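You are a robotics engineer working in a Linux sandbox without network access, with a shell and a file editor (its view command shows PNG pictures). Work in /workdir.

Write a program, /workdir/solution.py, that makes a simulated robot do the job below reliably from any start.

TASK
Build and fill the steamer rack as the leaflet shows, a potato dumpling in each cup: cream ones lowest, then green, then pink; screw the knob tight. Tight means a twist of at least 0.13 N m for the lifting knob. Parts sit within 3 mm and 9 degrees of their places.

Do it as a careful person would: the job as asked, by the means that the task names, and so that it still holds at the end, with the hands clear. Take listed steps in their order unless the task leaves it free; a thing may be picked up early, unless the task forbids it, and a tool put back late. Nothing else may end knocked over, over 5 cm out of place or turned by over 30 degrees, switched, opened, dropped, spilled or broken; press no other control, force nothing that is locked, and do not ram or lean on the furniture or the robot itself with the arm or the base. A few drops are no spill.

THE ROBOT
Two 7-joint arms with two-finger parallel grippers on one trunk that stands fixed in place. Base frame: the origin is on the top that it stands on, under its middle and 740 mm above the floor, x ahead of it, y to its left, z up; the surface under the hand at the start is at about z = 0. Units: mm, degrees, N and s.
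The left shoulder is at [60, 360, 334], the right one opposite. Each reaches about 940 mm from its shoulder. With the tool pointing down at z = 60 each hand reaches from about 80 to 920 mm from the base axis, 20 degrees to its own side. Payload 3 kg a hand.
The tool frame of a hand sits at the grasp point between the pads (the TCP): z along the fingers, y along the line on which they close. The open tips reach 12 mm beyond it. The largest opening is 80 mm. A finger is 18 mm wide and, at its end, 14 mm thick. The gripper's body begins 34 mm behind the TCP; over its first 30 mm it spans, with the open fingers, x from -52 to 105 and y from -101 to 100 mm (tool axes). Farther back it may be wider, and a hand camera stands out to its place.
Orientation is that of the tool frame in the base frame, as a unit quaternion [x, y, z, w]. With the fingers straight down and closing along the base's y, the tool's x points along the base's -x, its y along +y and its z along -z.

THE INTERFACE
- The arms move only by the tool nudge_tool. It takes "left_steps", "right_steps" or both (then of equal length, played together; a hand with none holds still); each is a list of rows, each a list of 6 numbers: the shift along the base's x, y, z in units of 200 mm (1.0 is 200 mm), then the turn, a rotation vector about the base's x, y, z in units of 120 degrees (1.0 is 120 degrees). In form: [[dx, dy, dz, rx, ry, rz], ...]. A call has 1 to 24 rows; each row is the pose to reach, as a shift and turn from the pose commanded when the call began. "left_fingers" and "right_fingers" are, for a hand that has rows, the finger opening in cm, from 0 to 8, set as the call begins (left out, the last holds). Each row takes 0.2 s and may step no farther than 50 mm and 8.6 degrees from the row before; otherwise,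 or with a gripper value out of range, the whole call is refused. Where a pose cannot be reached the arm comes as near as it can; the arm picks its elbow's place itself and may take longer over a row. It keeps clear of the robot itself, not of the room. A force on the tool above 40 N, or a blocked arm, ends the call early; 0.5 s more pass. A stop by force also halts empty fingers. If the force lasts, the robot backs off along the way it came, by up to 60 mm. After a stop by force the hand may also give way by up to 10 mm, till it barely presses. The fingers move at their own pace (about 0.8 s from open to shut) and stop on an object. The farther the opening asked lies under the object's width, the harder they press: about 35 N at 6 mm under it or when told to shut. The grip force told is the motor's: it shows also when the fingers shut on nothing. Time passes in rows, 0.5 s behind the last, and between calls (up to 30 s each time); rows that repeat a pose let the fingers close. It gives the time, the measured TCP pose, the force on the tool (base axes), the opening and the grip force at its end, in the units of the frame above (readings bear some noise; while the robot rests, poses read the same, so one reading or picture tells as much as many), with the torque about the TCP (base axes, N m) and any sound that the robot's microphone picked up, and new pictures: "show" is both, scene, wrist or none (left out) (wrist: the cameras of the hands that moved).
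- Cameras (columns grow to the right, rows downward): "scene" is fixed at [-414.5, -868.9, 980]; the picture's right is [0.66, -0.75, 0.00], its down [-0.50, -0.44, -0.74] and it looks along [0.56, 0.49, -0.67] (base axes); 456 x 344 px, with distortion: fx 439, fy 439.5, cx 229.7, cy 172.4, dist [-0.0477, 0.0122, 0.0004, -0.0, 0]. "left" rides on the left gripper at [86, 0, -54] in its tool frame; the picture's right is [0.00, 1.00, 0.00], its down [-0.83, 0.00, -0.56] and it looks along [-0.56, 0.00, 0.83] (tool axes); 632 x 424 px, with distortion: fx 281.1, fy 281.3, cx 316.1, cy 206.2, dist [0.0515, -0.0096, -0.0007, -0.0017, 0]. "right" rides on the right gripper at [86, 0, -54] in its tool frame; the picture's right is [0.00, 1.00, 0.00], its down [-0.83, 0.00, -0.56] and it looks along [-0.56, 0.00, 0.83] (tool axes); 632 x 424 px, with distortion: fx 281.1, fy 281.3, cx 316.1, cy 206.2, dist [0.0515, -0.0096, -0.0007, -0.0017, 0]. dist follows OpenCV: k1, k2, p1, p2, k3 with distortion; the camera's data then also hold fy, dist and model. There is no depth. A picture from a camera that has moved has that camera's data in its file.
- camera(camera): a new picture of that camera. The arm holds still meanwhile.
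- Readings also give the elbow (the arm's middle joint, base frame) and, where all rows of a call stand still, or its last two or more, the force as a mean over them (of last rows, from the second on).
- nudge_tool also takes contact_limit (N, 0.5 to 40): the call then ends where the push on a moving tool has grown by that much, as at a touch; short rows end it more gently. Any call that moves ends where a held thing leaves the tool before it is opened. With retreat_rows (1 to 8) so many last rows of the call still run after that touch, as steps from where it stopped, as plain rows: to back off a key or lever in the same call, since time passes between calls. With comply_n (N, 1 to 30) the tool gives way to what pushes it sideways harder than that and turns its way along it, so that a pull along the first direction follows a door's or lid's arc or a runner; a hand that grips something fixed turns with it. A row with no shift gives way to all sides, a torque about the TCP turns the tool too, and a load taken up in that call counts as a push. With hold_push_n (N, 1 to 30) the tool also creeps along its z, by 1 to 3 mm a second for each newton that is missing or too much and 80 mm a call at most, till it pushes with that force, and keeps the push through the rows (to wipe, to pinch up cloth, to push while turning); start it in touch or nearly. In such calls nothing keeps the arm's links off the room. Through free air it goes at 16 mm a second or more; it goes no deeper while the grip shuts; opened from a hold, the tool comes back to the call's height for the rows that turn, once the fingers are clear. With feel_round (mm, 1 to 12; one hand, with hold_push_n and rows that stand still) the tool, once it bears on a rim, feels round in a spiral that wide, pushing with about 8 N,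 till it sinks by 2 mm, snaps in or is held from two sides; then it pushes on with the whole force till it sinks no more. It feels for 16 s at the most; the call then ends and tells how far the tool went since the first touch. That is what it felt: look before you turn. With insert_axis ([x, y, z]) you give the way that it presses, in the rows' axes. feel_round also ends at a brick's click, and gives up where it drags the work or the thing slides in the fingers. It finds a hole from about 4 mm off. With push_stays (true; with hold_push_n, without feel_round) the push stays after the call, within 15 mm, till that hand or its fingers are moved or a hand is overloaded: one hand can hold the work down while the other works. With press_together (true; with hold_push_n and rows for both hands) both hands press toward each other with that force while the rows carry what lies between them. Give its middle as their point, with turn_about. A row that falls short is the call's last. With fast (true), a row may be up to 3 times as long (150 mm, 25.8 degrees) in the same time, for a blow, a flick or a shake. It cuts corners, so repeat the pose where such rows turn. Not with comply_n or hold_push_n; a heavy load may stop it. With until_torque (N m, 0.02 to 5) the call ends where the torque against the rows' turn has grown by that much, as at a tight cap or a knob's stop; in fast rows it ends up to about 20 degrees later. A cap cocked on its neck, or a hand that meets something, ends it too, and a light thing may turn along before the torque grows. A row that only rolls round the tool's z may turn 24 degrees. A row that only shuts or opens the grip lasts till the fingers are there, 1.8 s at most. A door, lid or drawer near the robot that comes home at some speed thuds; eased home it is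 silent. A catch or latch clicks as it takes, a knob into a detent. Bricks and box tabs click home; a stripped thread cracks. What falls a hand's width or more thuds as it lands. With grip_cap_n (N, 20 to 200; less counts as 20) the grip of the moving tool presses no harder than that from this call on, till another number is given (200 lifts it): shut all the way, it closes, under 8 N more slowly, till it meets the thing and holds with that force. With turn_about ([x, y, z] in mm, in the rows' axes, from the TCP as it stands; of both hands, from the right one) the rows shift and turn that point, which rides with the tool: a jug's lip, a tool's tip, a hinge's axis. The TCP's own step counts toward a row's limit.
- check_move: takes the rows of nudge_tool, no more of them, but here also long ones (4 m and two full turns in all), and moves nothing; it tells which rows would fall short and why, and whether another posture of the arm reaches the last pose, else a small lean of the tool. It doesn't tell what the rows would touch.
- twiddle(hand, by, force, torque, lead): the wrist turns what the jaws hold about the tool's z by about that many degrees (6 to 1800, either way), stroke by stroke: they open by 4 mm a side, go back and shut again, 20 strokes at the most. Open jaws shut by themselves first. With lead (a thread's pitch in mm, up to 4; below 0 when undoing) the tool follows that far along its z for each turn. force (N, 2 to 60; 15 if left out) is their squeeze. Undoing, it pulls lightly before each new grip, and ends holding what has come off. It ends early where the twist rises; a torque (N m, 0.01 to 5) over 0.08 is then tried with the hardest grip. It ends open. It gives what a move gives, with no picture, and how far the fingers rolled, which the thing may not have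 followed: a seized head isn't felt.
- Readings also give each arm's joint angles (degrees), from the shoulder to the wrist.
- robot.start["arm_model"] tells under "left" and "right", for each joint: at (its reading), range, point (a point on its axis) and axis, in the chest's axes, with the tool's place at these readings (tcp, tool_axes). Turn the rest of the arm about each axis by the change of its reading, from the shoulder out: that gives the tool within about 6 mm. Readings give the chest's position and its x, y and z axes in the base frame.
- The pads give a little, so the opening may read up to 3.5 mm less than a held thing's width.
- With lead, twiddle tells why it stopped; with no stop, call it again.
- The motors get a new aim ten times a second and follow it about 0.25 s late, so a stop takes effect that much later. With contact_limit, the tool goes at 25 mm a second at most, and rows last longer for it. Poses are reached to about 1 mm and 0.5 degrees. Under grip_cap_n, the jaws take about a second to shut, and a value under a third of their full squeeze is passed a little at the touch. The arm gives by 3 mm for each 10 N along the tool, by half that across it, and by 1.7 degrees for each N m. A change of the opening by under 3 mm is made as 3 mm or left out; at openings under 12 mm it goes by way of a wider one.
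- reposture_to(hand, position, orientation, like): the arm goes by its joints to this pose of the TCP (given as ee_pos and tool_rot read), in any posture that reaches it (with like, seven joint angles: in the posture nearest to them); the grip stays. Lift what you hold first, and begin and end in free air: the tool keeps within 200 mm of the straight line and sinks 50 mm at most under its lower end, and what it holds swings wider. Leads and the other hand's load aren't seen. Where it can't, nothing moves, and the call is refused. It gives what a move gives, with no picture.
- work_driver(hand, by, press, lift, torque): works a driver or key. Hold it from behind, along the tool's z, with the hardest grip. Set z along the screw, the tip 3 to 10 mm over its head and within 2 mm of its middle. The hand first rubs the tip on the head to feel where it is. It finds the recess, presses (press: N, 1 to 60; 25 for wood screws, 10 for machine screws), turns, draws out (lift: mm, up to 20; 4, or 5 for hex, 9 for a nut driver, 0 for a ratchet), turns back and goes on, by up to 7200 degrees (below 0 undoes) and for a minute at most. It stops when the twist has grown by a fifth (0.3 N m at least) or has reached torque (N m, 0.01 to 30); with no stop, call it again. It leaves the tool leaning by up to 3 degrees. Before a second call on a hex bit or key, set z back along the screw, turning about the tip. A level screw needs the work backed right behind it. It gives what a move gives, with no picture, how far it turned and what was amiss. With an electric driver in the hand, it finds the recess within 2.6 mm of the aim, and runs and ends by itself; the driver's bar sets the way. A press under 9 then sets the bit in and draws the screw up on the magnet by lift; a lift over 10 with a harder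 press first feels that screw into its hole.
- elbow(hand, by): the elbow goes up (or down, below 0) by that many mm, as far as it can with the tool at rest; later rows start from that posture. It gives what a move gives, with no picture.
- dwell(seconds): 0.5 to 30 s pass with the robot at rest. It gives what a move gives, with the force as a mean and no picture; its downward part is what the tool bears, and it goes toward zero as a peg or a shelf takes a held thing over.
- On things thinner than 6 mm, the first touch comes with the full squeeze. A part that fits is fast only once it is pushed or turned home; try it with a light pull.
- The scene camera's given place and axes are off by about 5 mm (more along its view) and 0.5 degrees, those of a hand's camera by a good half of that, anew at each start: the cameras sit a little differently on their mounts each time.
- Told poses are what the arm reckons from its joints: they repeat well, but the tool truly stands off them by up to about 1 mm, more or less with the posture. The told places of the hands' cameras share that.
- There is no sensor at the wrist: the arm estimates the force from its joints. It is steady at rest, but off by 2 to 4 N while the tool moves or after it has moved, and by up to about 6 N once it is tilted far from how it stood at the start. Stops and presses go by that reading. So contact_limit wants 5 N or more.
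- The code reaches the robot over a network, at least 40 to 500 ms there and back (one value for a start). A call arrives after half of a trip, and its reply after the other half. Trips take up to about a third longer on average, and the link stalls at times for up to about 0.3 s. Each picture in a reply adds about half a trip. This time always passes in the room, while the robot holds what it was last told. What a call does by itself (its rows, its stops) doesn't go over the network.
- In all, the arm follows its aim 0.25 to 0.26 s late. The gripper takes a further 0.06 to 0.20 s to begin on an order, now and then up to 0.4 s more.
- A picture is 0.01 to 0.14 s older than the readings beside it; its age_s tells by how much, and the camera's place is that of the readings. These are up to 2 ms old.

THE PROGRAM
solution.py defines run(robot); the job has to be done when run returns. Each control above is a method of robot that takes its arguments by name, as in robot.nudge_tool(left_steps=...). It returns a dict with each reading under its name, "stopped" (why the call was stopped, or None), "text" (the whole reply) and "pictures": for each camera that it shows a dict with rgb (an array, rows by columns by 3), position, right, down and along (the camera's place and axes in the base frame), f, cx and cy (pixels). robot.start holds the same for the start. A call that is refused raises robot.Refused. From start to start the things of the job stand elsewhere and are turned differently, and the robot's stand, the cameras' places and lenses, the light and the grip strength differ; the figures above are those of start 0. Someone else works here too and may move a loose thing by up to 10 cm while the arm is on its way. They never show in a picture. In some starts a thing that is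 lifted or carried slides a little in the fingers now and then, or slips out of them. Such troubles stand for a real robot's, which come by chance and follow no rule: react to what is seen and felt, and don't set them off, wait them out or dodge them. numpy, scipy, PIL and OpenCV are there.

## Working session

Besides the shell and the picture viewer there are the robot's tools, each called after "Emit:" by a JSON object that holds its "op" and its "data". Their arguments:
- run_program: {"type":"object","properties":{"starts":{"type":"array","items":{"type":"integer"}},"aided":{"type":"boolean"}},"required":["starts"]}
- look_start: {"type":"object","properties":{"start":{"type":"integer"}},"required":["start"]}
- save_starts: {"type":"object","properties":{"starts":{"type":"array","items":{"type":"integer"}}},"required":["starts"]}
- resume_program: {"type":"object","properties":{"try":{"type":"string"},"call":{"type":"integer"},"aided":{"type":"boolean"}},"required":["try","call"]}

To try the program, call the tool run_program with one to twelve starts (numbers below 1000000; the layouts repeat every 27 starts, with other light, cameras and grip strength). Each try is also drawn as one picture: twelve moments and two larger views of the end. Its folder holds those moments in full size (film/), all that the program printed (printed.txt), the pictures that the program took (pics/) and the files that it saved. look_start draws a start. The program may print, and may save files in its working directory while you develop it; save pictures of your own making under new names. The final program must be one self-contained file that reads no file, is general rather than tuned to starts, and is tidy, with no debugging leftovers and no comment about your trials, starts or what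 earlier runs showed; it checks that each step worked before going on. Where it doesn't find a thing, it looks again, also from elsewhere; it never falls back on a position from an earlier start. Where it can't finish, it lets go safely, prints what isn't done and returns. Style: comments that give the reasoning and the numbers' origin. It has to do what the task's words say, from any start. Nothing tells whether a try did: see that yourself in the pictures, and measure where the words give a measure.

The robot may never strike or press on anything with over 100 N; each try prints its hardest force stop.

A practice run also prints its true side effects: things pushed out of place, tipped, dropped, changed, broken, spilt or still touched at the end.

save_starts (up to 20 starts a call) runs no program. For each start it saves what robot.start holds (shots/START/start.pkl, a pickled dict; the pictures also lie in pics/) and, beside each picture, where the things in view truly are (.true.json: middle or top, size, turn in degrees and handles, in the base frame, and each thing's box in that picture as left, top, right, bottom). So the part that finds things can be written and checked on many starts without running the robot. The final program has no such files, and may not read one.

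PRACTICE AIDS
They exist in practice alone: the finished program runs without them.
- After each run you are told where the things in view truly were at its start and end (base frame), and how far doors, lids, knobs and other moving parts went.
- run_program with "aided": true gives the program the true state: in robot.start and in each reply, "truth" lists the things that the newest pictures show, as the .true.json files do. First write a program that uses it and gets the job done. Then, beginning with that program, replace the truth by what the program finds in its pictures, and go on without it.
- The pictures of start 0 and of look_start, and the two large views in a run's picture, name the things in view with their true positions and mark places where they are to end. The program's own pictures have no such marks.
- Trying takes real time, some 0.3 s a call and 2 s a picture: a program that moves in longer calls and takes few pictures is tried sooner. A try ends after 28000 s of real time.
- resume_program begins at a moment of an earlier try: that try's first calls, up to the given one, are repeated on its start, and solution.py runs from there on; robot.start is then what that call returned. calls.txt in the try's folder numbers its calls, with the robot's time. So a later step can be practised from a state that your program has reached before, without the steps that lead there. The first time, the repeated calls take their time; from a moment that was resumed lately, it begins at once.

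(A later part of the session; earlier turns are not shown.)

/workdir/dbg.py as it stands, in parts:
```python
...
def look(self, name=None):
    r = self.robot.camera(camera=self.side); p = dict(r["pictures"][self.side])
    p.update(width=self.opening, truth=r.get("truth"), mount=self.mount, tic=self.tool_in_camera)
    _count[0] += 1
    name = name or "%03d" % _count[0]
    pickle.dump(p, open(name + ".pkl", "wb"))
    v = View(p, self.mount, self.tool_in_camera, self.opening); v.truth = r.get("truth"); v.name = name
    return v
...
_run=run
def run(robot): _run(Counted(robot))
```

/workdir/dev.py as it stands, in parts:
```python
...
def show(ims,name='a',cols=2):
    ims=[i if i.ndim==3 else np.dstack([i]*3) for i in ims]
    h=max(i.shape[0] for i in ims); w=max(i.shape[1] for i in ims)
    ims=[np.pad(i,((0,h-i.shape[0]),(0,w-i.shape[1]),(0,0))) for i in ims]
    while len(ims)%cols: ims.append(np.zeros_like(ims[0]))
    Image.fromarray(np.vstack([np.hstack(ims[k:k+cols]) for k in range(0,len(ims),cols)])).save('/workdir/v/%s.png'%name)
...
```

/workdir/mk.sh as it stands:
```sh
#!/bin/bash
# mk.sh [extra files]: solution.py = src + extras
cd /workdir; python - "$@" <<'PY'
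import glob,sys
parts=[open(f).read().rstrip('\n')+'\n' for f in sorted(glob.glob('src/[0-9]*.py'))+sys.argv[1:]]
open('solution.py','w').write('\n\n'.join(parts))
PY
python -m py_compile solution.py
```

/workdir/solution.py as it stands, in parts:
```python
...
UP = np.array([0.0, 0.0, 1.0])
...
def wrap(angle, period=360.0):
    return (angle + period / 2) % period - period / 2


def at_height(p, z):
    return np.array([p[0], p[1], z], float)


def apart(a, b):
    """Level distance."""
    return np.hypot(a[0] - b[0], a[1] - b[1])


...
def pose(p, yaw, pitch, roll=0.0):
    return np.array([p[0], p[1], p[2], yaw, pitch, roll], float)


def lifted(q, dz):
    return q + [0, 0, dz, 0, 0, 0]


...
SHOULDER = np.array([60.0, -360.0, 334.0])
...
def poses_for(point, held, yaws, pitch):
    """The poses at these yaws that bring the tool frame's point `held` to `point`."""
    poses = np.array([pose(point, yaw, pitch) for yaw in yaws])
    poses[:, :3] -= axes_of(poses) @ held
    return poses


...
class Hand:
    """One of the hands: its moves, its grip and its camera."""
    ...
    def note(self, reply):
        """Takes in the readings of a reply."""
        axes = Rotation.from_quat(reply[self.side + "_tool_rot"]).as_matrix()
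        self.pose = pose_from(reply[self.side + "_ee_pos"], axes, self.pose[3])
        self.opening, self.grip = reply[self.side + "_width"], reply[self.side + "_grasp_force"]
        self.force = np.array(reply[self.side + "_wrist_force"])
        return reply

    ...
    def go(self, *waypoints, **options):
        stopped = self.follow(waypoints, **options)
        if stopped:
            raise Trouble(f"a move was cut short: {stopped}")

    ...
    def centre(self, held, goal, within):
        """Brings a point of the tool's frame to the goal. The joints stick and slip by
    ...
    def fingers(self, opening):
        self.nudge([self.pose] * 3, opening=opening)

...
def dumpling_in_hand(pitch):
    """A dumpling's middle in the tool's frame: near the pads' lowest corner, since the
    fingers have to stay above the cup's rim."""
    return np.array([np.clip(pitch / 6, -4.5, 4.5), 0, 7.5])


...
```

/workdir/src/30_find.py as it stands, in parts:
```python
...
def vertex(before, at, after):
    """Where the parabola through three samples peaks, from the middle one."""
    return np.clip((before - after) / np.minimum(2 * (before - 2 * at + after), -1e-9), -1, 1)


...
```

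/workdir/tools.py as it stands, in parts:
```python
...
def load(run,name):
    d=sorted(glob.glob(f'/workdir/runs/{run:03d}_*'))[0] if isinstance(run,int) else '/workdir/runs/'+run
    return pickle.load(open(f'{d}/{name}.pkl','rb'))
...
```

Emit:
{"op": "run_program", "data": {"starts": [30,38,53], "aided": true}}

```text
start 30: the program ran to its end; ended at 258 s after 150 calls; force stops 0; side effects: none; picture: runs/029_start30/film.png
truly, at the start (base frame, mm): steamer foot middle [379.0, -217.0, 94.0], turned -109.0 degrees; plain dumpling middle [392.0, -561.0, 25.0], turned -72.0 degrees; plain dumpling middle [324.0, -583.0, 25.0], turned -72.0 degrees; plain dumpling middle [214.0, -475.0, 25.0], turned -72.0 degrees; steamer tray middle [269.0, -16.0, 9.0], turned -88.0 degrees; spacer tube middle [175.0, -142.0, 14.0], turned -94.0 degrees; spinach dumpling middle [372.0, -496.0, 25.0], turned -72.0 degrees; spinach dumpling middle [330.0, -366.0, 25.0], turned -72.0 degrees; spinach dumpling middle [235.0, -540.0, 25.0], turned -72.0 degrees; spinach dumpling middle [303.0, -518.0, 25.0], turned -72.0 degrees; steamer tray middle [463.0, -27.0, 9.0], turned -95.0 degrees; spacer tube middle [245.0, -140.0, 14.0], turned -121.0 degrees; beet dumpling middle [282.0, -453.0, 25.0], turned -72.0 degrees; beet dumpling middle [351.0, -431.0, 25.0], turned -72.0 degrees; beet dumpling middle [193.0, -410.0, 25.0], turned -72.0 degrees; beet dumpling middle [262.0, -388.0, 25.0], turned -72.0 degrees
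truly, at the end (base frame, mm): steamer foot middle [379.0, -217.0, 94.0], turned -109.0 degrees; plain dumpling middle [254.0, -603.0, 25.0], turned -73.0 degrees; plain dumpling middle [392.0, -561.0, 25.0], turned -72.0 degrees; plain dumpling middle [324.0, -583.0, 25.0], turned -73.0 degrees; plain dumpling middle [214.0, -475.0, 25.0], turned -72.0 degrees; steamer tray middle [269.0, -16.0, 9.0], turned -88.0 degrees; spacer tube middle [175.0, -142.0, 14.0], turned -94.0 degrees; spinach dumpling middle [371.0, -496.0, 25.0], turned -72.0 degrees; spinach dumpling middle [330.0, -366.0, 25.0], turned -72.0 degrees; spinach dumpling middle [235.0, -540.0, 25.0], turned -72.0 degrees; spinach dumpling middle [303.0, -518.0, 25.0], turned -72.0 degrees; steamer tray middle [463.0, -27.0, 9.0], turned -95.0 degrees; spacer tube middle [245.0, -140.0, 14.0], turned -121.0 degrees; beet dumpling middle [282.0, -453.0, 25.0], turned -72.0 degrees; beet dumpling middle [351.0, -432.0, 25.0], turned -72.0 degrees; beet dumpling middle [193.0, -410.0, 25.0], turned -72.0 degrees
37.5 0 36.0/2.0 35.9/1.0 35.9/1.7 up 35.9/2.0 sw 35.9/1.6 [ 0.  0. 49.] 0
37.5 18 37.6/2.4 37.4/1.5! 37.4/2.4 up 37.4/2.2 sw 37.4/2.5 [ 0.  0. 50.] 1
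37 0 33.8/14.6 37.4/0.2 37.2/0.0 up 37.2/1.6 sw 37.2/1.0 [ 0.  0. 48.] 0
37 18 37.6/2.7 37.4/2.1 37.4/2.5 up 37.4/2.4 sw 37.4/1.8 [ 1.  0. 49.] 0
36.5 0 36.8/1.0 36.8/0.7 36.8/1.0 up 36.8/0.8 sw 36.8/0.8 [-1.  0. 49.] 0
36.5 18 36.8/1.1! 37.0/2.1 37.0/2.2 up 37.0/2.2 sw 37.0/3.0 [-1.  0. 49.] 0
36 0 36.8/1.7 36.1/1.3! 36.1/1.6 up 36.1/1.1 sw 36.1/1.6 [ 0.  0. 50.] 0
36 18 36.8/4.3 36.3/3.3 36.3/3.1 up 36.3/2.7 sw 36.3/3.1 [-1.  0. 49.] 0
35.5 0 36.1/1.5 36.0/1.6 36.0/1.7 up 36.0/1.4 sw 36.0/1.8 [ 0. -1. 49.] 0
35.5 18 31.6/12.7! 36.1/1.9 36.1/2.1 up 36.1/2.2 sw 36.1/2.3 [ 1. -1. 49.] 0
35 0 34.8/6.6 35.2/0.3! 35.7/1.7 up 35.7/1.8 sw 35.7/2.0 [ 0.  0. 49.] 0
35 18 34.9/5.9 34.9/0.0! 36.0/2.6 up 36.0/2.5 sw 36.0/2.5 [ 0.  1. 49.] 0

start 38: the program ran to its end; ended at 237 s after 152 calls; force stops 0; side effects: none; picture: runs/029_start38/film.png
truly, at the start (base frame, mm): steamer foot middle [333.0, -199.0, 94.0], turned -94.0 degrees; plain dumpling middle [241.0, -617.0, 25.0], turned -89.0 degrees; plain dumpling middle [385.0, -615.0, 25.0], turned -89.0 degrees; plain dumpling middle [313.0, -616.0, 25.0], turned -89.0 degrees; plain dumpling middle [239.0, -481.0, 25.0], turned -89.0 degrees; steamer tray middle [257.0, -21.0, 9.0], turned -87.0 degrees; spinach dumpling middle [384.0, -547.0, 25.0], turned -89.0 degrees; spinach dumpling middle [383.0, -411.0, 25.0], turned -89.0 degrees; spinach dumpling middle [240.0, -549.0, 25.0], turned -89.0 degrees; spinach dumpling middle [312.0, -548.0, 25.0], turned -89.0 degrees; steamer tray middle [454.0, -18.0, 9.0], turned -94.0 degrees; beet dumpling middle [311.0, -480.0, 25.0], turned -89.0 degrees; beet dumpling middle [383.0, -479.0, 25.0], turned -89.0 degrees; beet dumpling middle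 [239.0, -413.0, 25.0], turned -89.0 degrees; beet dumpling middle [311.0, -412.0, 25.0], turned -89.0 degrees; steamer tray middle [201.0, 190.0, 9.0], turned -49.0 degrees
truly, at the end (base frame, mm): steamer foot middle [333.0, -199.0, 94.0], turned -94.0 degrees; plain dumpling middle [241.0, -617.0, 25.0], turned -89.0 degrees; plain dumpling middle [384.0, -616.0, 25.0], turned -90.0 degrees; plain dumpling middle [313.0, -618.0, 25.0], turned -90.0 degrees; plain dumpling middle [239.0, -481.0, 25.0], turned -89.0 degrees; steamer tray middle [257.0, -21.0, 9.0], turned -87.0 degrees; spinach dumpling middle [384.0, -548.0, 25.0], turned -89.0 degrees; spinach dumpling middle [383.0, -411.0, 25.0], turned -90.0 degrees; spinach dumpling middle [240.0, -549.0, 25.0], turned -89.0 degrees; spinach dumpling middle [311.0, -549.0, 25.0], turned -90.0 degrees; steamer tray middle [454.0, -18.0, 9.0], turned -94.0 degrees; beet dumpling middle [311.0, -480.0, 25.0], turned -89.0 degrees; beet dumpling middle [383.0, -480.0, 25.0], turned -88.0 degrees; beet dumpling middle [239.0, -413.0, 25.0], turned -89.0 degrees; beet dumpling middle [311.0, -412.0, 25.0], turned -89.0 degrees; steamer tray middle [201.0, 190.0, 9.0], turned -49.0 degrees
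37.5 0 35.8/1.7 38.6/0.1 38.6/0.0 up 38.6/0.1 sw 38.6/0.1 [ 0. -1. 15.] 0
37.5 18 38.1/1.4 37.1/0.8! 37.4/0.4 up 37.4/1.0 sw 37.4/1.0 [-1. -1. 49.] 0
37 0 35.4/1.5 35.4/1.7 35.4/1.6 up 35.4/1.6 sw 35.4/1.1 [ 0. -1. 49.] 0
37 18 37.1/1.1! 37.3/1.0 37.3/1.3 up 37.1/1.0 sw 37.1/1.5 [ 0. -1. 49.] 0
36.5 0 36.6/1.5 36.5/0.4! 36.5/0.1 up 36.5/1.1 sw 36.5/0.5 [-1. -1. 50.] 1
36.5 18 37.0/2.2 37.0/1.3 37.0/1.1 up 37.0/1.5 sw 37.0/1.2 [ 0. -1. 49.] 1
36 0 36.5/1.4 36.3/1.1 36.5/1.0 up 36.3/1.3 sw 36.3/0.9 [ 1. -1. 50.] 0
36 18 35.0/17.7 36.0/0.1! 36.3/0.9 up 36.3/0.9 sw 36.3/1.4 [ 0. -1. 50.] 0
35.5 0 35.8/1.0 35.7/1.4 35.7/0.8 up 35.7/1.5 sw 35.7/1.4 [ 0. -1. 49.] 0
35.5 18 36.5/2.3 36.2/2.8 36.2/2.1 up 36.2/2.1 sw 36.2/2.7 [ 0.  0. 50.] 1
35 0 35.7/1.7 35.5/1.1 35.5/1.1 up 35.5/1.9 sw 35.5/1.4 [-1. -1. 49.] 0
35 18 35.7/3.0 35.5/2.8 35.5/3.0 up 35.5/2.4 sw 35.5/2.4 [ 1. -1. 50.] 1

start 53: the program ran to its end; ended at 233 s after 149 calls; force stops 0; side effects: none; picture: runs/029_start53/film.png
truly, at the start (base frame, mm): steamer foot middle [329.0, -200.0, 94.0], turned -90.0 degrees; plain dumpling middle [272.0, -580.0, 25.0], turned -70.0 degrees; plain dumpling middle [408.0, -531.0, 25.0], turned -70.0 degrees; plain dumpling middle [340.0, -555.0, 25.0], turned -70.0 degrees; plain dumpling middle [226.0, -453.0, 25.0], turned -70.0 degrees; steamer tray middle [275.0, -20.0, 9.0], turned -82.0 degrees; spacer tube middle [197.0, -139.0, 14.0], turned -77.0 degrees; spinach dumpling middle [384.0, -467.0, 25.0], turned -70.0 degrees; spinach dumpling middle [337.0, -339.0, 25.0], turned -70.0 degrees; spinach dumpling middle [249.0, -517.0, 25.0], turned -70.0 degrees; spinach dumpling middle [317.0, -492.0, 25.0], turned -70.0 degrees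; steamer tray middle [460.0, -10.0, 9.0], turned -104.0 degrees; spacer tube middle [230.0, -189.0, 14.0], turned -83.0 degrees; beet dumpling middle [293.0, -428.0, 25.0], turned -70.0 degrees; beet dumpling middle [361.0, -403.0, 25.0], turned -70.0 degrees; beet dumpling middle [202.0, -389.0, 25.0], turned -70.0 degrees
truly, at the end (base frame, mm): steamer foot middle [329.0, -200.0, 94.0], turned -90.0 degrees; plain dumpling middle [273.0, -581.0, 25.0], turned -70.0 degrees; plain dumpling middle [419.0, -547.0, 25.0], turned -61.0 degrees; plain dumpling middle [339.0, -555.0, 25.0], turned -70.0 degrees; plain dumpling middle [226.0, -453.0, 25.0], turned -70.0 degrees; steamer tray middle [275.0, -20.0, 9.0], turned -82.0 degrees; spacer tube middle [197.0, -139.0, 14.0], turned -77.0 degrees; spinach dumpling middle [377.0, -526.0, 25.0], turned 63.0 degrees; spinach dumpling middle [337.0, -339.0, 25.0], turned -70.0 degrees; spinach dumpling middle [249.0, -517.0, 25.0], turned -70.0 degrees; spinach dumpling middle [316.0, -491.0, 25.0], turned -70.0 degrees; steamer tray middle [460.0, -10.0, 9.0], turned -104.0 degrees; spacer tube middle [230.0, -189.0, 14.0], turned -83.0 degrees; beet dumpling middle [293.0, -428.0, 25.0], turned -70.0 degrees; beet dumpling middle [361.0, -403.0, 25.0], turned -70.0 degrees; beet dumpling middle [202.0, -389.0, 25.0], turned -70.0 degrees
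37.5 0 38.6/0.0 38.6/0.0 38.6/0.1 up 38.6/0.0 sw 38.6/0.1 [ 0.  0. 15.] 0
37.5 18 37.6/1.1 37.6/1.4 37.6/0.8 up 37.6/0.8 sw 37.6/0.6 [ 0. -1. 49.] 1
37 0 37.0/0.5 37.0/0.4 37.0/1.0 up 37.0/1.0 sw 37.0/0.6 [ 0.  0. 49.] 0
37 18 37.3/2.2 37.3/0.9! 37.3/0.9 up 37.3/1.9 sw 37.3/0.9 [-1.  0. 50.] 0
36.5 0 36.6/1.9! 36.6/1.0 36.6/1.7 up 36.6/1.6 sw 36.6/1.3 [ 0.  1. 50.] 0
36.5 18 37.0/1.5 37.0/2.1 37.0/1.8 up 37.0/1.5 sw 36.6/0.1! [-23.  64.  15.] 0
36 0 35.6/0.8! 35.6/1.1 35.6/1.0 up 35.6/1.4 sw 35.6/1.2 [ 1.  0. 49.] 0
36 18 36.3/2.8 36.3/1.9 36.3/1.9 up 36.3/1.7 sw 36.3/1.8 [-1.  0. 50.] 0
35.5 0 35.6/0.9 35.6/1.6! 35.6/1.5 up 35.6/1.6 sw 35.6/1.4 [ 0.  0. 50.] 0
35.5 18 36.3/2.3 36.0/2.5 36.0/1.9 up 36.0/1.7 sw 36.0/1.8 [-1.  0. 50.] 0
35 0 35.6/2.0 35.6/1.8 35.6/1.4 up 35.3/1.2 sw 35.3/1.3 [-2.  0. 49.] 0
35 18 35.6/2.9 35.6/2.2 35.6/2.8 up 35.6/2.4 sw 35.6/2.3 [-1.  0. 50.] 0
```

```bash
cd /workdir
cat > ex13.py <<'E'
def run(robot):
    H=Hand(robot,'right'); Hand(robot,'left').go(pose([380,480,500],0,0))
    H.go(pose([350,-520,300],-20,-25))
    D=[t for t in H.look().truth if 'dumpling' in t['name']]
    D.sort(key=lambda t:-apart(t['centre'],SHOULDER))
    print([k for k in robot.check_move(right_steps=[[0]*6])], [k for k in robot.camera(camera='right')])
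    out=[]
    for k,(pre,X,o) in enumerate([(52,36.5,{}),(41.5,36.5,{}),(40,36.7,{}),(52,34.5,{}),(52,36.5,dict(grip_cap_n=20)),(41.5,36.5,dict(grip_cap_n=20))]):
      for j,off in enumerate((0,18,18)):
        d=D[k]; at=at_height(d['centre'],10)
        yaw=wrap(d['yaw']+off+20,36)-20
        g=poses_for(at+14.5*UP,dumpling_in_hand(-25),[yaw],-25)[0]
        H.fingers(52); H.go(lifted(g,45)); H.go(g,stride=10); H.centre(np.zeros(3),g[:3],0.7)
        if pre<50: H.fingers(pre)
        w0=H.opening; first=robot.camera(camera='right')['pictures']['right']['rgb']
        r0=robot.nudge_tool(right_steps=[[0,0,0.001,0,0,0]],right_fingers=X/10,**o); H.note(r0); a=(H.opening,H.grip,r0['stopped'] is not None)
        pics=[robot.camera(camera='right')['pictures']['right']['rgb'] for _ in range(7)]
        r1=H.note(robot.dwell(seconds=0.5)); pics.append(robot.camera(camera='right')['pictures']['right']['rgb'])
        print(pre,X,o,off,w0,a,H.opening,H.grip,round(r1['t']-r0['t']-0.5,2))
        out.append(((pre,X,o,off,w0,a,H.opening,H.grip),[p[280:] for p in [first]+pics]))
        H.fingers(52); H.go(lifted(g,45))
    pickle.dump(out,open('pulse.pkl','wb'))
E
./mk.sh dbg.py ex13.py; sed -i 's/^def run(robot): _run(Counted(robot))$//' solution.py
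```

```text
(no output)
```

Emit:
{"op": "run_program", "data": {"starts": [30,53], "aided": true}}

```text
start 30: the program ran to its end; ended at 325 s after 303 calls; force stops 0; side effects: none; picture: runs/030_start30/film.png
truly, at the start (base frame, mm): steamer foot middle [379.0, -217.0, 94.0], turned -109.0 degrees; plain dumpling middle [392.0, -561.0, 25.0], turned -72.0 degrees; plain dumpling middle [324.0, -583.0, 25.0], turned -72.0 degrees; plain dumpling middle [214.0, -475.0, 25.0], turned -72.0 degrees; steamer tray middle [269.0, -16.0, 9.0], turned -88.0 degrees; spacer tube middle [175.0, -142.0, 14.0], turned -94.0 degrees; spinach dumpling middle [372.0, -496.0, 25.0], turned -72.0 degrees; spinach dumpling middle [330.0, -366.0, 25.0], turned -72.0 degrees; spinach dumpling middle [235.0, -540.0, 25.0], turned -72.0 degrees; spinach dumpling middle [303.0, -518.0, 25.0], turned -72.0 degrees; steamer tray middle [463.0, -27.0, 9.0], turned -95.0 degrees; spacer tube middle [245.0, -140.0, 14.0], turned -121.0 degrees; beet dumpling middle [282.0, -453.0, 25.0], turned -72.0 degrees; beet dumpling middle [351.0, -431.0, 25.0], turned -72.0 degrees; beet dumpling middle [193.0, -410.0, 25.0], turned -72.0 degrees; beet dumpling middle [262.0, -388.0, 25.0], turned -72.0 degrees
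truly, at the end (base frame, mm): steamer foot middle [379.0, -217.0, 94.0], turned -109.0 degrees; plain dumpling middle [255.0, -604.0, 25.0], turned -72.0 degrees; plain dumpling middle [392.0, -561.0, 25.0], turned -72.0 degrees; plain dumpling middle [324.0, -583.0, 25.0], turned -72.0 degrees; plain dumpling middle [214.0, -475.0, 25.0], turned -72.0 degrees; steamer tray middle [269.0, -16.0, 9.0], turned -88.0 degrees; spacer tube middle [175.0, -142.0, 14.0], turned -94.0 degrees; spinach dumpling middle [372.0, -496.0, 25.0], turned -72.0 degrees; spinach dumpling middle [330.0, -366.0, 25.0], turned -72.0 degrees; spinach dumpling middle [235.0, -540.0, 25.0], turned -72.0 degrees; spinach dumpling middle [303.0, -518.0, 25.0], turned -72.0 degrees; steamer tray middle [463.0, -27.0, 9.0], turned -95.0 degrees; spacer tube middle [245.0, -140.0, 14.0], turned -121.0 degrees; beet dumpling middle [282.0, -453.0, 25.0], turned -72.0 degrees; beet dumpling middle [351.0, -431.0, 25.0], turned -72.0 degrees; beet dumpling middle [193.0, -410.0, 25.0], turned -72.0 degrees
['stopped', 'text', 'every row is in reach', 'truth', 'pictures'] ['stopped', 'text', 'taken', 'truth', 'pictures']
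52 36.5 {} 0 52.0 (36.6, 1.2, False) 36.4 0.7 4.6
52 36.5 {} 18 51.4 (37.8, 2.2, False) 37.4 1.8 4.5
52 36.5 {} 18 52.4 (37.2, 4.3, False) 36.6 2.5 5.0
41.5 36.5 {} 0 41.5 (33.8, 0.6, True) 36.4 1.2 4.7
41.5 36.5 {} 18 41.5 (37.0, 3.0, False) 36.8 2.8 4.7
41.5 36.5 {} 18 41.7 (32.2, 11.3, True) 37.4 2.4 4.6
40 36.7 {} 0 40.4 (36.8, 1.2, False) 36.8 1.4 4.8
40 36.7 {} 18 39.9 (32.4, 11.1, True) 37.5 1.7 4.9
40 36.7 {} 18 40.5 (36.8, 2.5, True) 36.8 2.2 4.8
52 34.5 {} 0 51.8 (35.2, 3.5, False) 34.8 2.5 4.8
52 34.5 {} 18 51.8 (34.9, 6.6, False) 35.7 2.9 4.7
52 34.5 {} 18 51.8 (35.5, 5.2, False) 35.7 3.1 4.8
52 36.5 {'grip_cap_n': 20} 0 51.6 (35.7, 2.3, True) 35.5 1.7 5.1
52 36.5 {'grip_cap_n': 20} 18 51.6 (37.6, 2.6, False) 36.9 1.8 4.7
52 36.5 {'grip_cap_n': 20} 18 51.9 (36.9, 3.7, False) 37.2 1.7 5.0
41.5 36.5 {'grip_cap_n': 20} 0 41.2 (36.8, 1.2, False) 36.6 1.0 4.8
41.5 36.5 {'grip_cap_n': 20} 18 41.5 (37.2, 3.0, False) 36.9 2.6 4.6
41.5 36.5 {'grip_cap_n': 20} 18 41.9 (36.8, 2.7, False) 36.6 2.3 4.9

start 53: the program ran to its end; ended at 279 s after 308 calls; force stops 0; side effects: steam plain0 broken; picture: runs/030_start53/film.png
truly, at the start (base frame, mm): steamer foot middle [329.0, -200.0, 94.0], turned -90.0 degrees; plain dumpling middle [272.0, -580.0, 25.0], turned -70.0 degrees; plain dumpling middle [408.0, -531.0, 25.0], turned -70.0 degrees; plain dumpling middle [340.0, -555.0, 25.0], turned -70.0 degrees; plain dumpling middle [226.0, -453.0, 25.0], turned -70.0 degrees; steamer tray middle [275.0, -20.0, 9.0], turned -82.0 degrees; spacer tube middle [197.0, -139.0, 14.0], turned -77.0 degrees; spinach dumpling middle [384.0, -467.0, 25.0], turned -70.0 degrees; spinach dumpling middle [337.0, -339.0, 25.0], turned -70.0 degrees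; spinach dumpling middle [249.0, -517.0, 25.0], turned -70.0 degrees; spinach dumpling middle [317.0, -492.0, 25.0], turned -70.0 degrees; steamer tray middle [460.0, -10.0, 9.0], turned -104.0 degrees; spacer tube middle [230.0, -189.0, 14.0], turned -83.0 degrees; beet dumpling middle [293.0, -428.0, 25.0], turned -70.0 degrees; beet dumpling middle [361.0, -403.0, 25.0], turned -70.0 degrees; beet dumpling middle [202.0, -389.0, 25.0], turned -70.0 degrees
truly, at the end (base frame, mm): steamer foot middle [329.0, -200.0, 94.0], turned -90.0 degrees; plain dumpling middle [272.0, -581.0, 25.0], turned -69.0 degrees; plain dumpling middle [408.0, -531.0, 25.0], turned -70.0 degrees; plain dumpling middle [340.0, -555.0, 25.0], turned -70.0 degrees; plain dumpling middle [240.0, -426.0, 25.0], turned -70.0 degrees; steamer tray middle [275.0, -20.0, 9.0], turned -82.0 degrees; spacer tube middle [197.0, -139.0, 14.0], turned -77.0 degrees; spinach dumpling middle [384.0, -467.0, 25.0], turned -70.0 degrees; spinach dumpling middle [337.0, -339.0, 25.0], turned -70.0 degrees; spinach dumpling middle [249.0, -517.0, 25.0], turned -70.0 degrees; spinach dumpling middle [317.0, -492.0, 25.0], turned -70.0 degrees; steamer tray middle [460.0, -10.0, 9.0], turned -104.0 degrees; spacer tube middle [230.0, -189.0, 14.0], turned -83.0 degrees; beet dumpling middle [293.0, -428.0, 25.0], turned -70.0 degrees; beet dumpling middle [361.0, -403.0, 25.0], turned -70.0 degrees; beet dumpling middle [202.0, -389.0, 25.0], turned -70.0 degrees
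['stopped', 'text', 'every row is in reach', 'truth', 'pictures'] ['stopped', 'text', 'taken', 'truth', 'pictures']
52 36.5 {} 0 52.1 (36.3, 1.5, True) 36.3 0.8 3.0
52 36.5 {} 18 52.1 (36.6, 1.6, False) 36.6 1.6 3.3
52 36.5 {} 18 51.5 (37.0, 1.9, False) 36.6 0.5 3.2
41.5 36.5 {} 0 41.6 (36.6, 0.9, False) 36.6 0.7 3.1
41.5 36.5 {} 18 41.6 (36.3, 1.0, True) 36.6 1.3 3.1
41.5 36.5 {} 18 41.6 (37.0, 1.6, False) 37.0 1.8 3.1
40 36.7 {} 0 39.9 (37.0, 0.6, False) 37.0 0.9 3.2
40 36.7 {} 18 39.9 (34.0, 2.3, True) 36.6 0.7 3.3
40 36.7 {} 18 39.6 (37.0, 0.6, True) 37.0 0.7 3.1
52 34.5 {} 0 51.8 (28.1, 14.6, True) 34.6 0.2 3.1
52 34.5 {} 18 51.5 (30.4, 2.2, True) 34.6 0.7 3.2
52 34.5 {} 18 51.5 (34.3, 1.8, True) 34.6 0.3 3.1
52 36.5 {'grip_cap_n': 20} 0 51.8 (35.3, 2.8, False) 35.0 1.4 3.1
52 36.5 {'grip_cap_n': 20} 18 52.1 (37.0, 2.5, False) 36.6 1.6 3.2
52 36.5 {'grip_cap_n': 20} 18 51.5 (37.0, 2.9, False) 36.6 2.0 3.3
41.5 36.5 {'grip_cap_n': 20} 0 41.6 (35.0, 3.4, False) 34.6 2.3 3.1
41.5 36.5 {'grip_cap_n': 20} 18 41.9 (46.5, 0.1, True) 37.0 1.6 3.2
41.5 36.5 {'grip_cap_n': 20} 18 41.9 (30.7, 2.4, True) 37.0 0.8 3.1
```

```bash
cd /workdir && cat > t8.py <<'E'
from dev import *
for run in ('030_start30','030_start53'):
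  out=pickle.load(open('runs/%s/pulse.pkl'%run,'rb'))
  for info,pics in out:
    ref=pics[-1].astype(np.float32).mean(2); res=[]
    for p in pics:
        g=p.astype(np.float32).mean(2); d=0
        for x0,x1,sg in ((185,245,-1),(387,447,1)):
            T=ref[60:110,x0:x1]; m=cv2.matchTemplate(g[60:110,x0-40:x1+40],T,cv2.TM_CCOEFF_NORMED)[0]; k=int(np.clip(m.argmax(),1,len(m)-2))
            d+=sg*(k+vertex(m[k-1],m[k],m[k+1])-40)
        res.append(d)
    res=np.array(res); sc=(info[4]-info[6])/res[0]
    print(info[:4],info[5],round(1/sc,1),(info[6]+res[1:]/3.45).round(1))
show([out[9][1][0],out[9][1][1],out[9][1][2],out[9][1][8]])
E
python t8.py
```

```text
(52, 36.5, {}, 0) (36.6, 1.2, False) 3.3 [36.4 36.4 36.4 36.4 36.4 36.4 36.4 36.4]
(52, 36.5, {}, 18) (37.8, 2.2, False) 3.4 [37.5 37.4 37.4 37.4 37.4 37.4 37.4 37.4]
(52, 36.5, {}, 18) (37.2, 4.3, False) 3.3 [36.7 36.6 36.6 36.6 36.6 36.6 36.6 36.6]
(41.5, 36.5, {}, 0) (33.8, 0.6, True) 3.3 [35.9 36.5 36.4 36.4 36.4 36.4 36.4 36.4]
(41.5, 36.5, {}, 18) (37.0, 3.0, False) 3.4 [36.8 36.8 36.8 36.8 36.8 36.8 36.8 36.8]
(41.5, 36.5, {}, 18) (32.2, 11.3, True) 3.4 [36.6 37.4 37.4 37.4 37.4 37.4 37.4 37.4]
(40, 36.7, {}, 0) (36.8, 1.2, False) 3.2 [36.8 36.8 36.8 36.8 36.8 36.8 36.8 36.8]
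(40, 36.7, {}, 18) (32.4, 11.1, True) 3.2 [36.8 37.5 37.5 37.5 37.5 37.5 37.5 37.5]
(40, 36.7, {}, 18) (36.8, 2.5, True) 3.3 [36.8 36.8 36.8 36.8 36.8 36.8 36.8 36.8]
(52, 34.5, {}, 0) (35.2, 3.5, False) 3.3 [34.8 34.8 34.8 34.8 34.8 34.8 34.8 34.8]
(52, 34.5, {}, 18) (34.9, 6.6, False) 3.3 [33.6 34.6 35.3 35.7 35.7 35.7 35.7 35.7]
(52, 34.5, {}, 18) (35.5, 5.2, False) 3.3 [35.  32.  34.9 35.7 35.7 35.7 35.7 35.7]
(52, 36.5, {'grip_cap_n': 20}, 0) (35.7, 2.3, True) 3.2 [35.5 35.5 35.5 35.5 35.5 35.5 35.5 35.5]
(52, 36.5, {'grip_cap_n': 20}, 18) (37.6, 2.6, False) 3.2 [37.  32.8 36.6 36.9 36.9 36.9 36.9 36.9]
(52, 36.5, {'grip_cap_n': 20}, 18) (36.9, 3.7, False) 3.3 [34.2 36.6 37.2 37.2 37.2 37.2 37.2 37.2]
(41.5, 36.5, {'grip_cap_n': 20}, 0) (36.8, 1.2, False) 3.2 [36.6 36.6 36.6 36.6 36.6 36.6 36.6 36.6]
(41.5, 36.5, {'grip_cap_n': 20}, 18) (37.2, 3.0, False) 3.4 [36.9 36.9 36.9 36.9 36.9 36.9 36.9 36.9]
(41.5, 36.5, {'grip_cap_n': 20}, 18) (36.8, 2.7, False) 3.3 [36.6 36.6 36.6 36.6 36.6 36.6 36.6 36.6]
(52, 36.5, {}, 0) (36.3, 1.5, True) 3.3 [36.3 36.3 36.3 36.3 36.3 36.3 36.3 36.3]
(52, 36.5, {}, 18) (36.6, 1.6, False) 3.4 [36.6 36.6 36.6 36.6 36.6 36.6 36.6 36.6]
(52, 36.5, {}, 18) (37.0, 1.9, False) 3.4 [37.1 33.3 36.4 36.6 36.6 36.6 36.6 36.6]
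(41.5, 36.5, {}, 0) (36.6, 0.9, False) 3.1 [36.6 36.6 36.6 36.6 36.6 36.6 36.6 36.6]
(41.5, 36.5, {}, 18) (36.3, 1.0, True) 3.4 [36.6 36.6 36.6 36.6 36.6 36.6 36.6 36.6]
(41.5, 36.5, {}, 18) (37.0, 1.6, False) 3.3 [37. 37. 37. 37. 37. 37. 37. 37.]
(40, 36.7, {}, 0) (37.0, 0.6, False) 3.1 [37. 37. 37. 37. 37. 37. 37. 37.]
(40, 36.7, {}, 18) (34.0, 2.3, True) 3.3 [36.4 36.6 36.6 36.6 36.6 36.6 36.6 36.6]
(40, 36.7, {}, 18) (37.0, 0.6, True) 3.6 [37. 37. 37. 37. 37. 37. 37. 37.]
(52, 34.5, {}, 0) (28.1, 14.6, True) 3.4 [34.7 34.8 35.  34.9 31.4 34.7 34.7 34.6]
(52, 34.5, {}, 18) (30.4, 2.2, True) 3.3 [34.4 34.6 34.6 34.6 34.6 34.6 34.6 34.6]
(52, 34.5, {}, 18) (34.3, 1.8, True) 3.3 [34.5 34.6 34.6 34.6 34.6 34.6 34.6 34.6]
(52, 36.5, {'grip_cap_n': 20}, 0) (35.3, 2.8, False) 3.1 [35. 35. 35. 35. 35. 35. 35. 35.]
(52, 36.5, {'grip_cap_n': 20}, 18) (37.0, 2.5, False) 3.2 [36.6 36.6 36.6 36.6 36.6 36.6 36.6 36.6]
(52, 36.5, {'grip_cap_n': 20}, 18) (37.0, 2.9, False) 3.2 [36.6 36.6 36.6 36.6 36.6 36.6 36.6 36.6]
(41.5, 36.5, {'grip_cap_n': 20}, 0) (35.0, 3.4, False) 3.2 [34.6 34.6 34.6 34.6 34.6 34.6 34.6 34.6]
(41.5, 36.5, {'grip_cap_n': 20}, 18) (46.5, 0.1, True) 3.2 [41.6 41.3 37.1 37.  37.  37.  37.  37. ]
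(41.5, 36.5, {'grip_cap_n': 20}, 18) (30.7, 2.4, True) 3.2 [36.8 36.9 37.  37.  37.  37.  37.  37. ]
```

View /workdir/v/a.png

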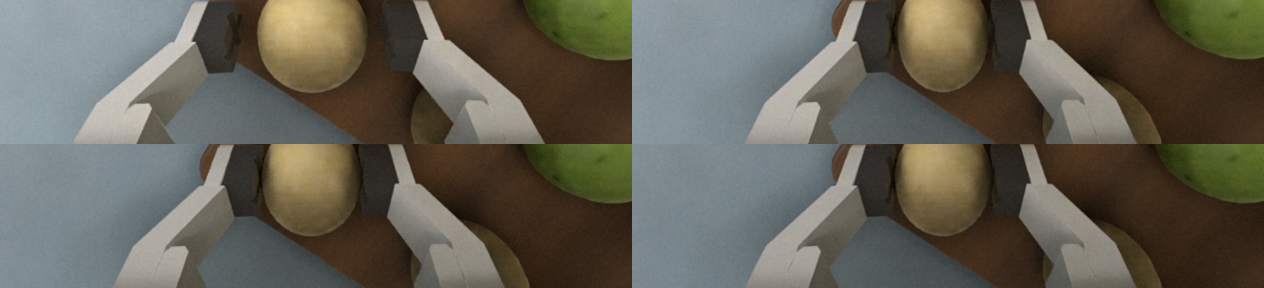

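```bash
cd /workdir; ls; wc -l src/*.py dbg.py dev.py
```

```text
__pycache__
cal5.pkl
dbg.py
dev.py
ex1.py
ex10.py
ex11.py
ex12.py
ex13.py
ex2.py
ex3.py
ex4.py
ex5.py
ex6.py
ex7.py
ex8.py
ex9.py
ex_res.py
fit1.py
fit2.py
kin.py
lay.py
lg.sh
lib0.py
mk.sh
pics
res.sh
runs
shots
solution.py
src
start0
t1.py
t2.py
t3.py
t4.py
t5.py
t6.py
t7.py
t8.py
tools.py
v
   95 src/10_base.py
  102 src/20_view.py
  493 src/30_find.py
  149 src/40_room.py
  145 src/50_hand.py
  110 src/60_parts.py
  651 src/70_job.py
   52 dbg.py
   23 dev.py
 1820 total
```

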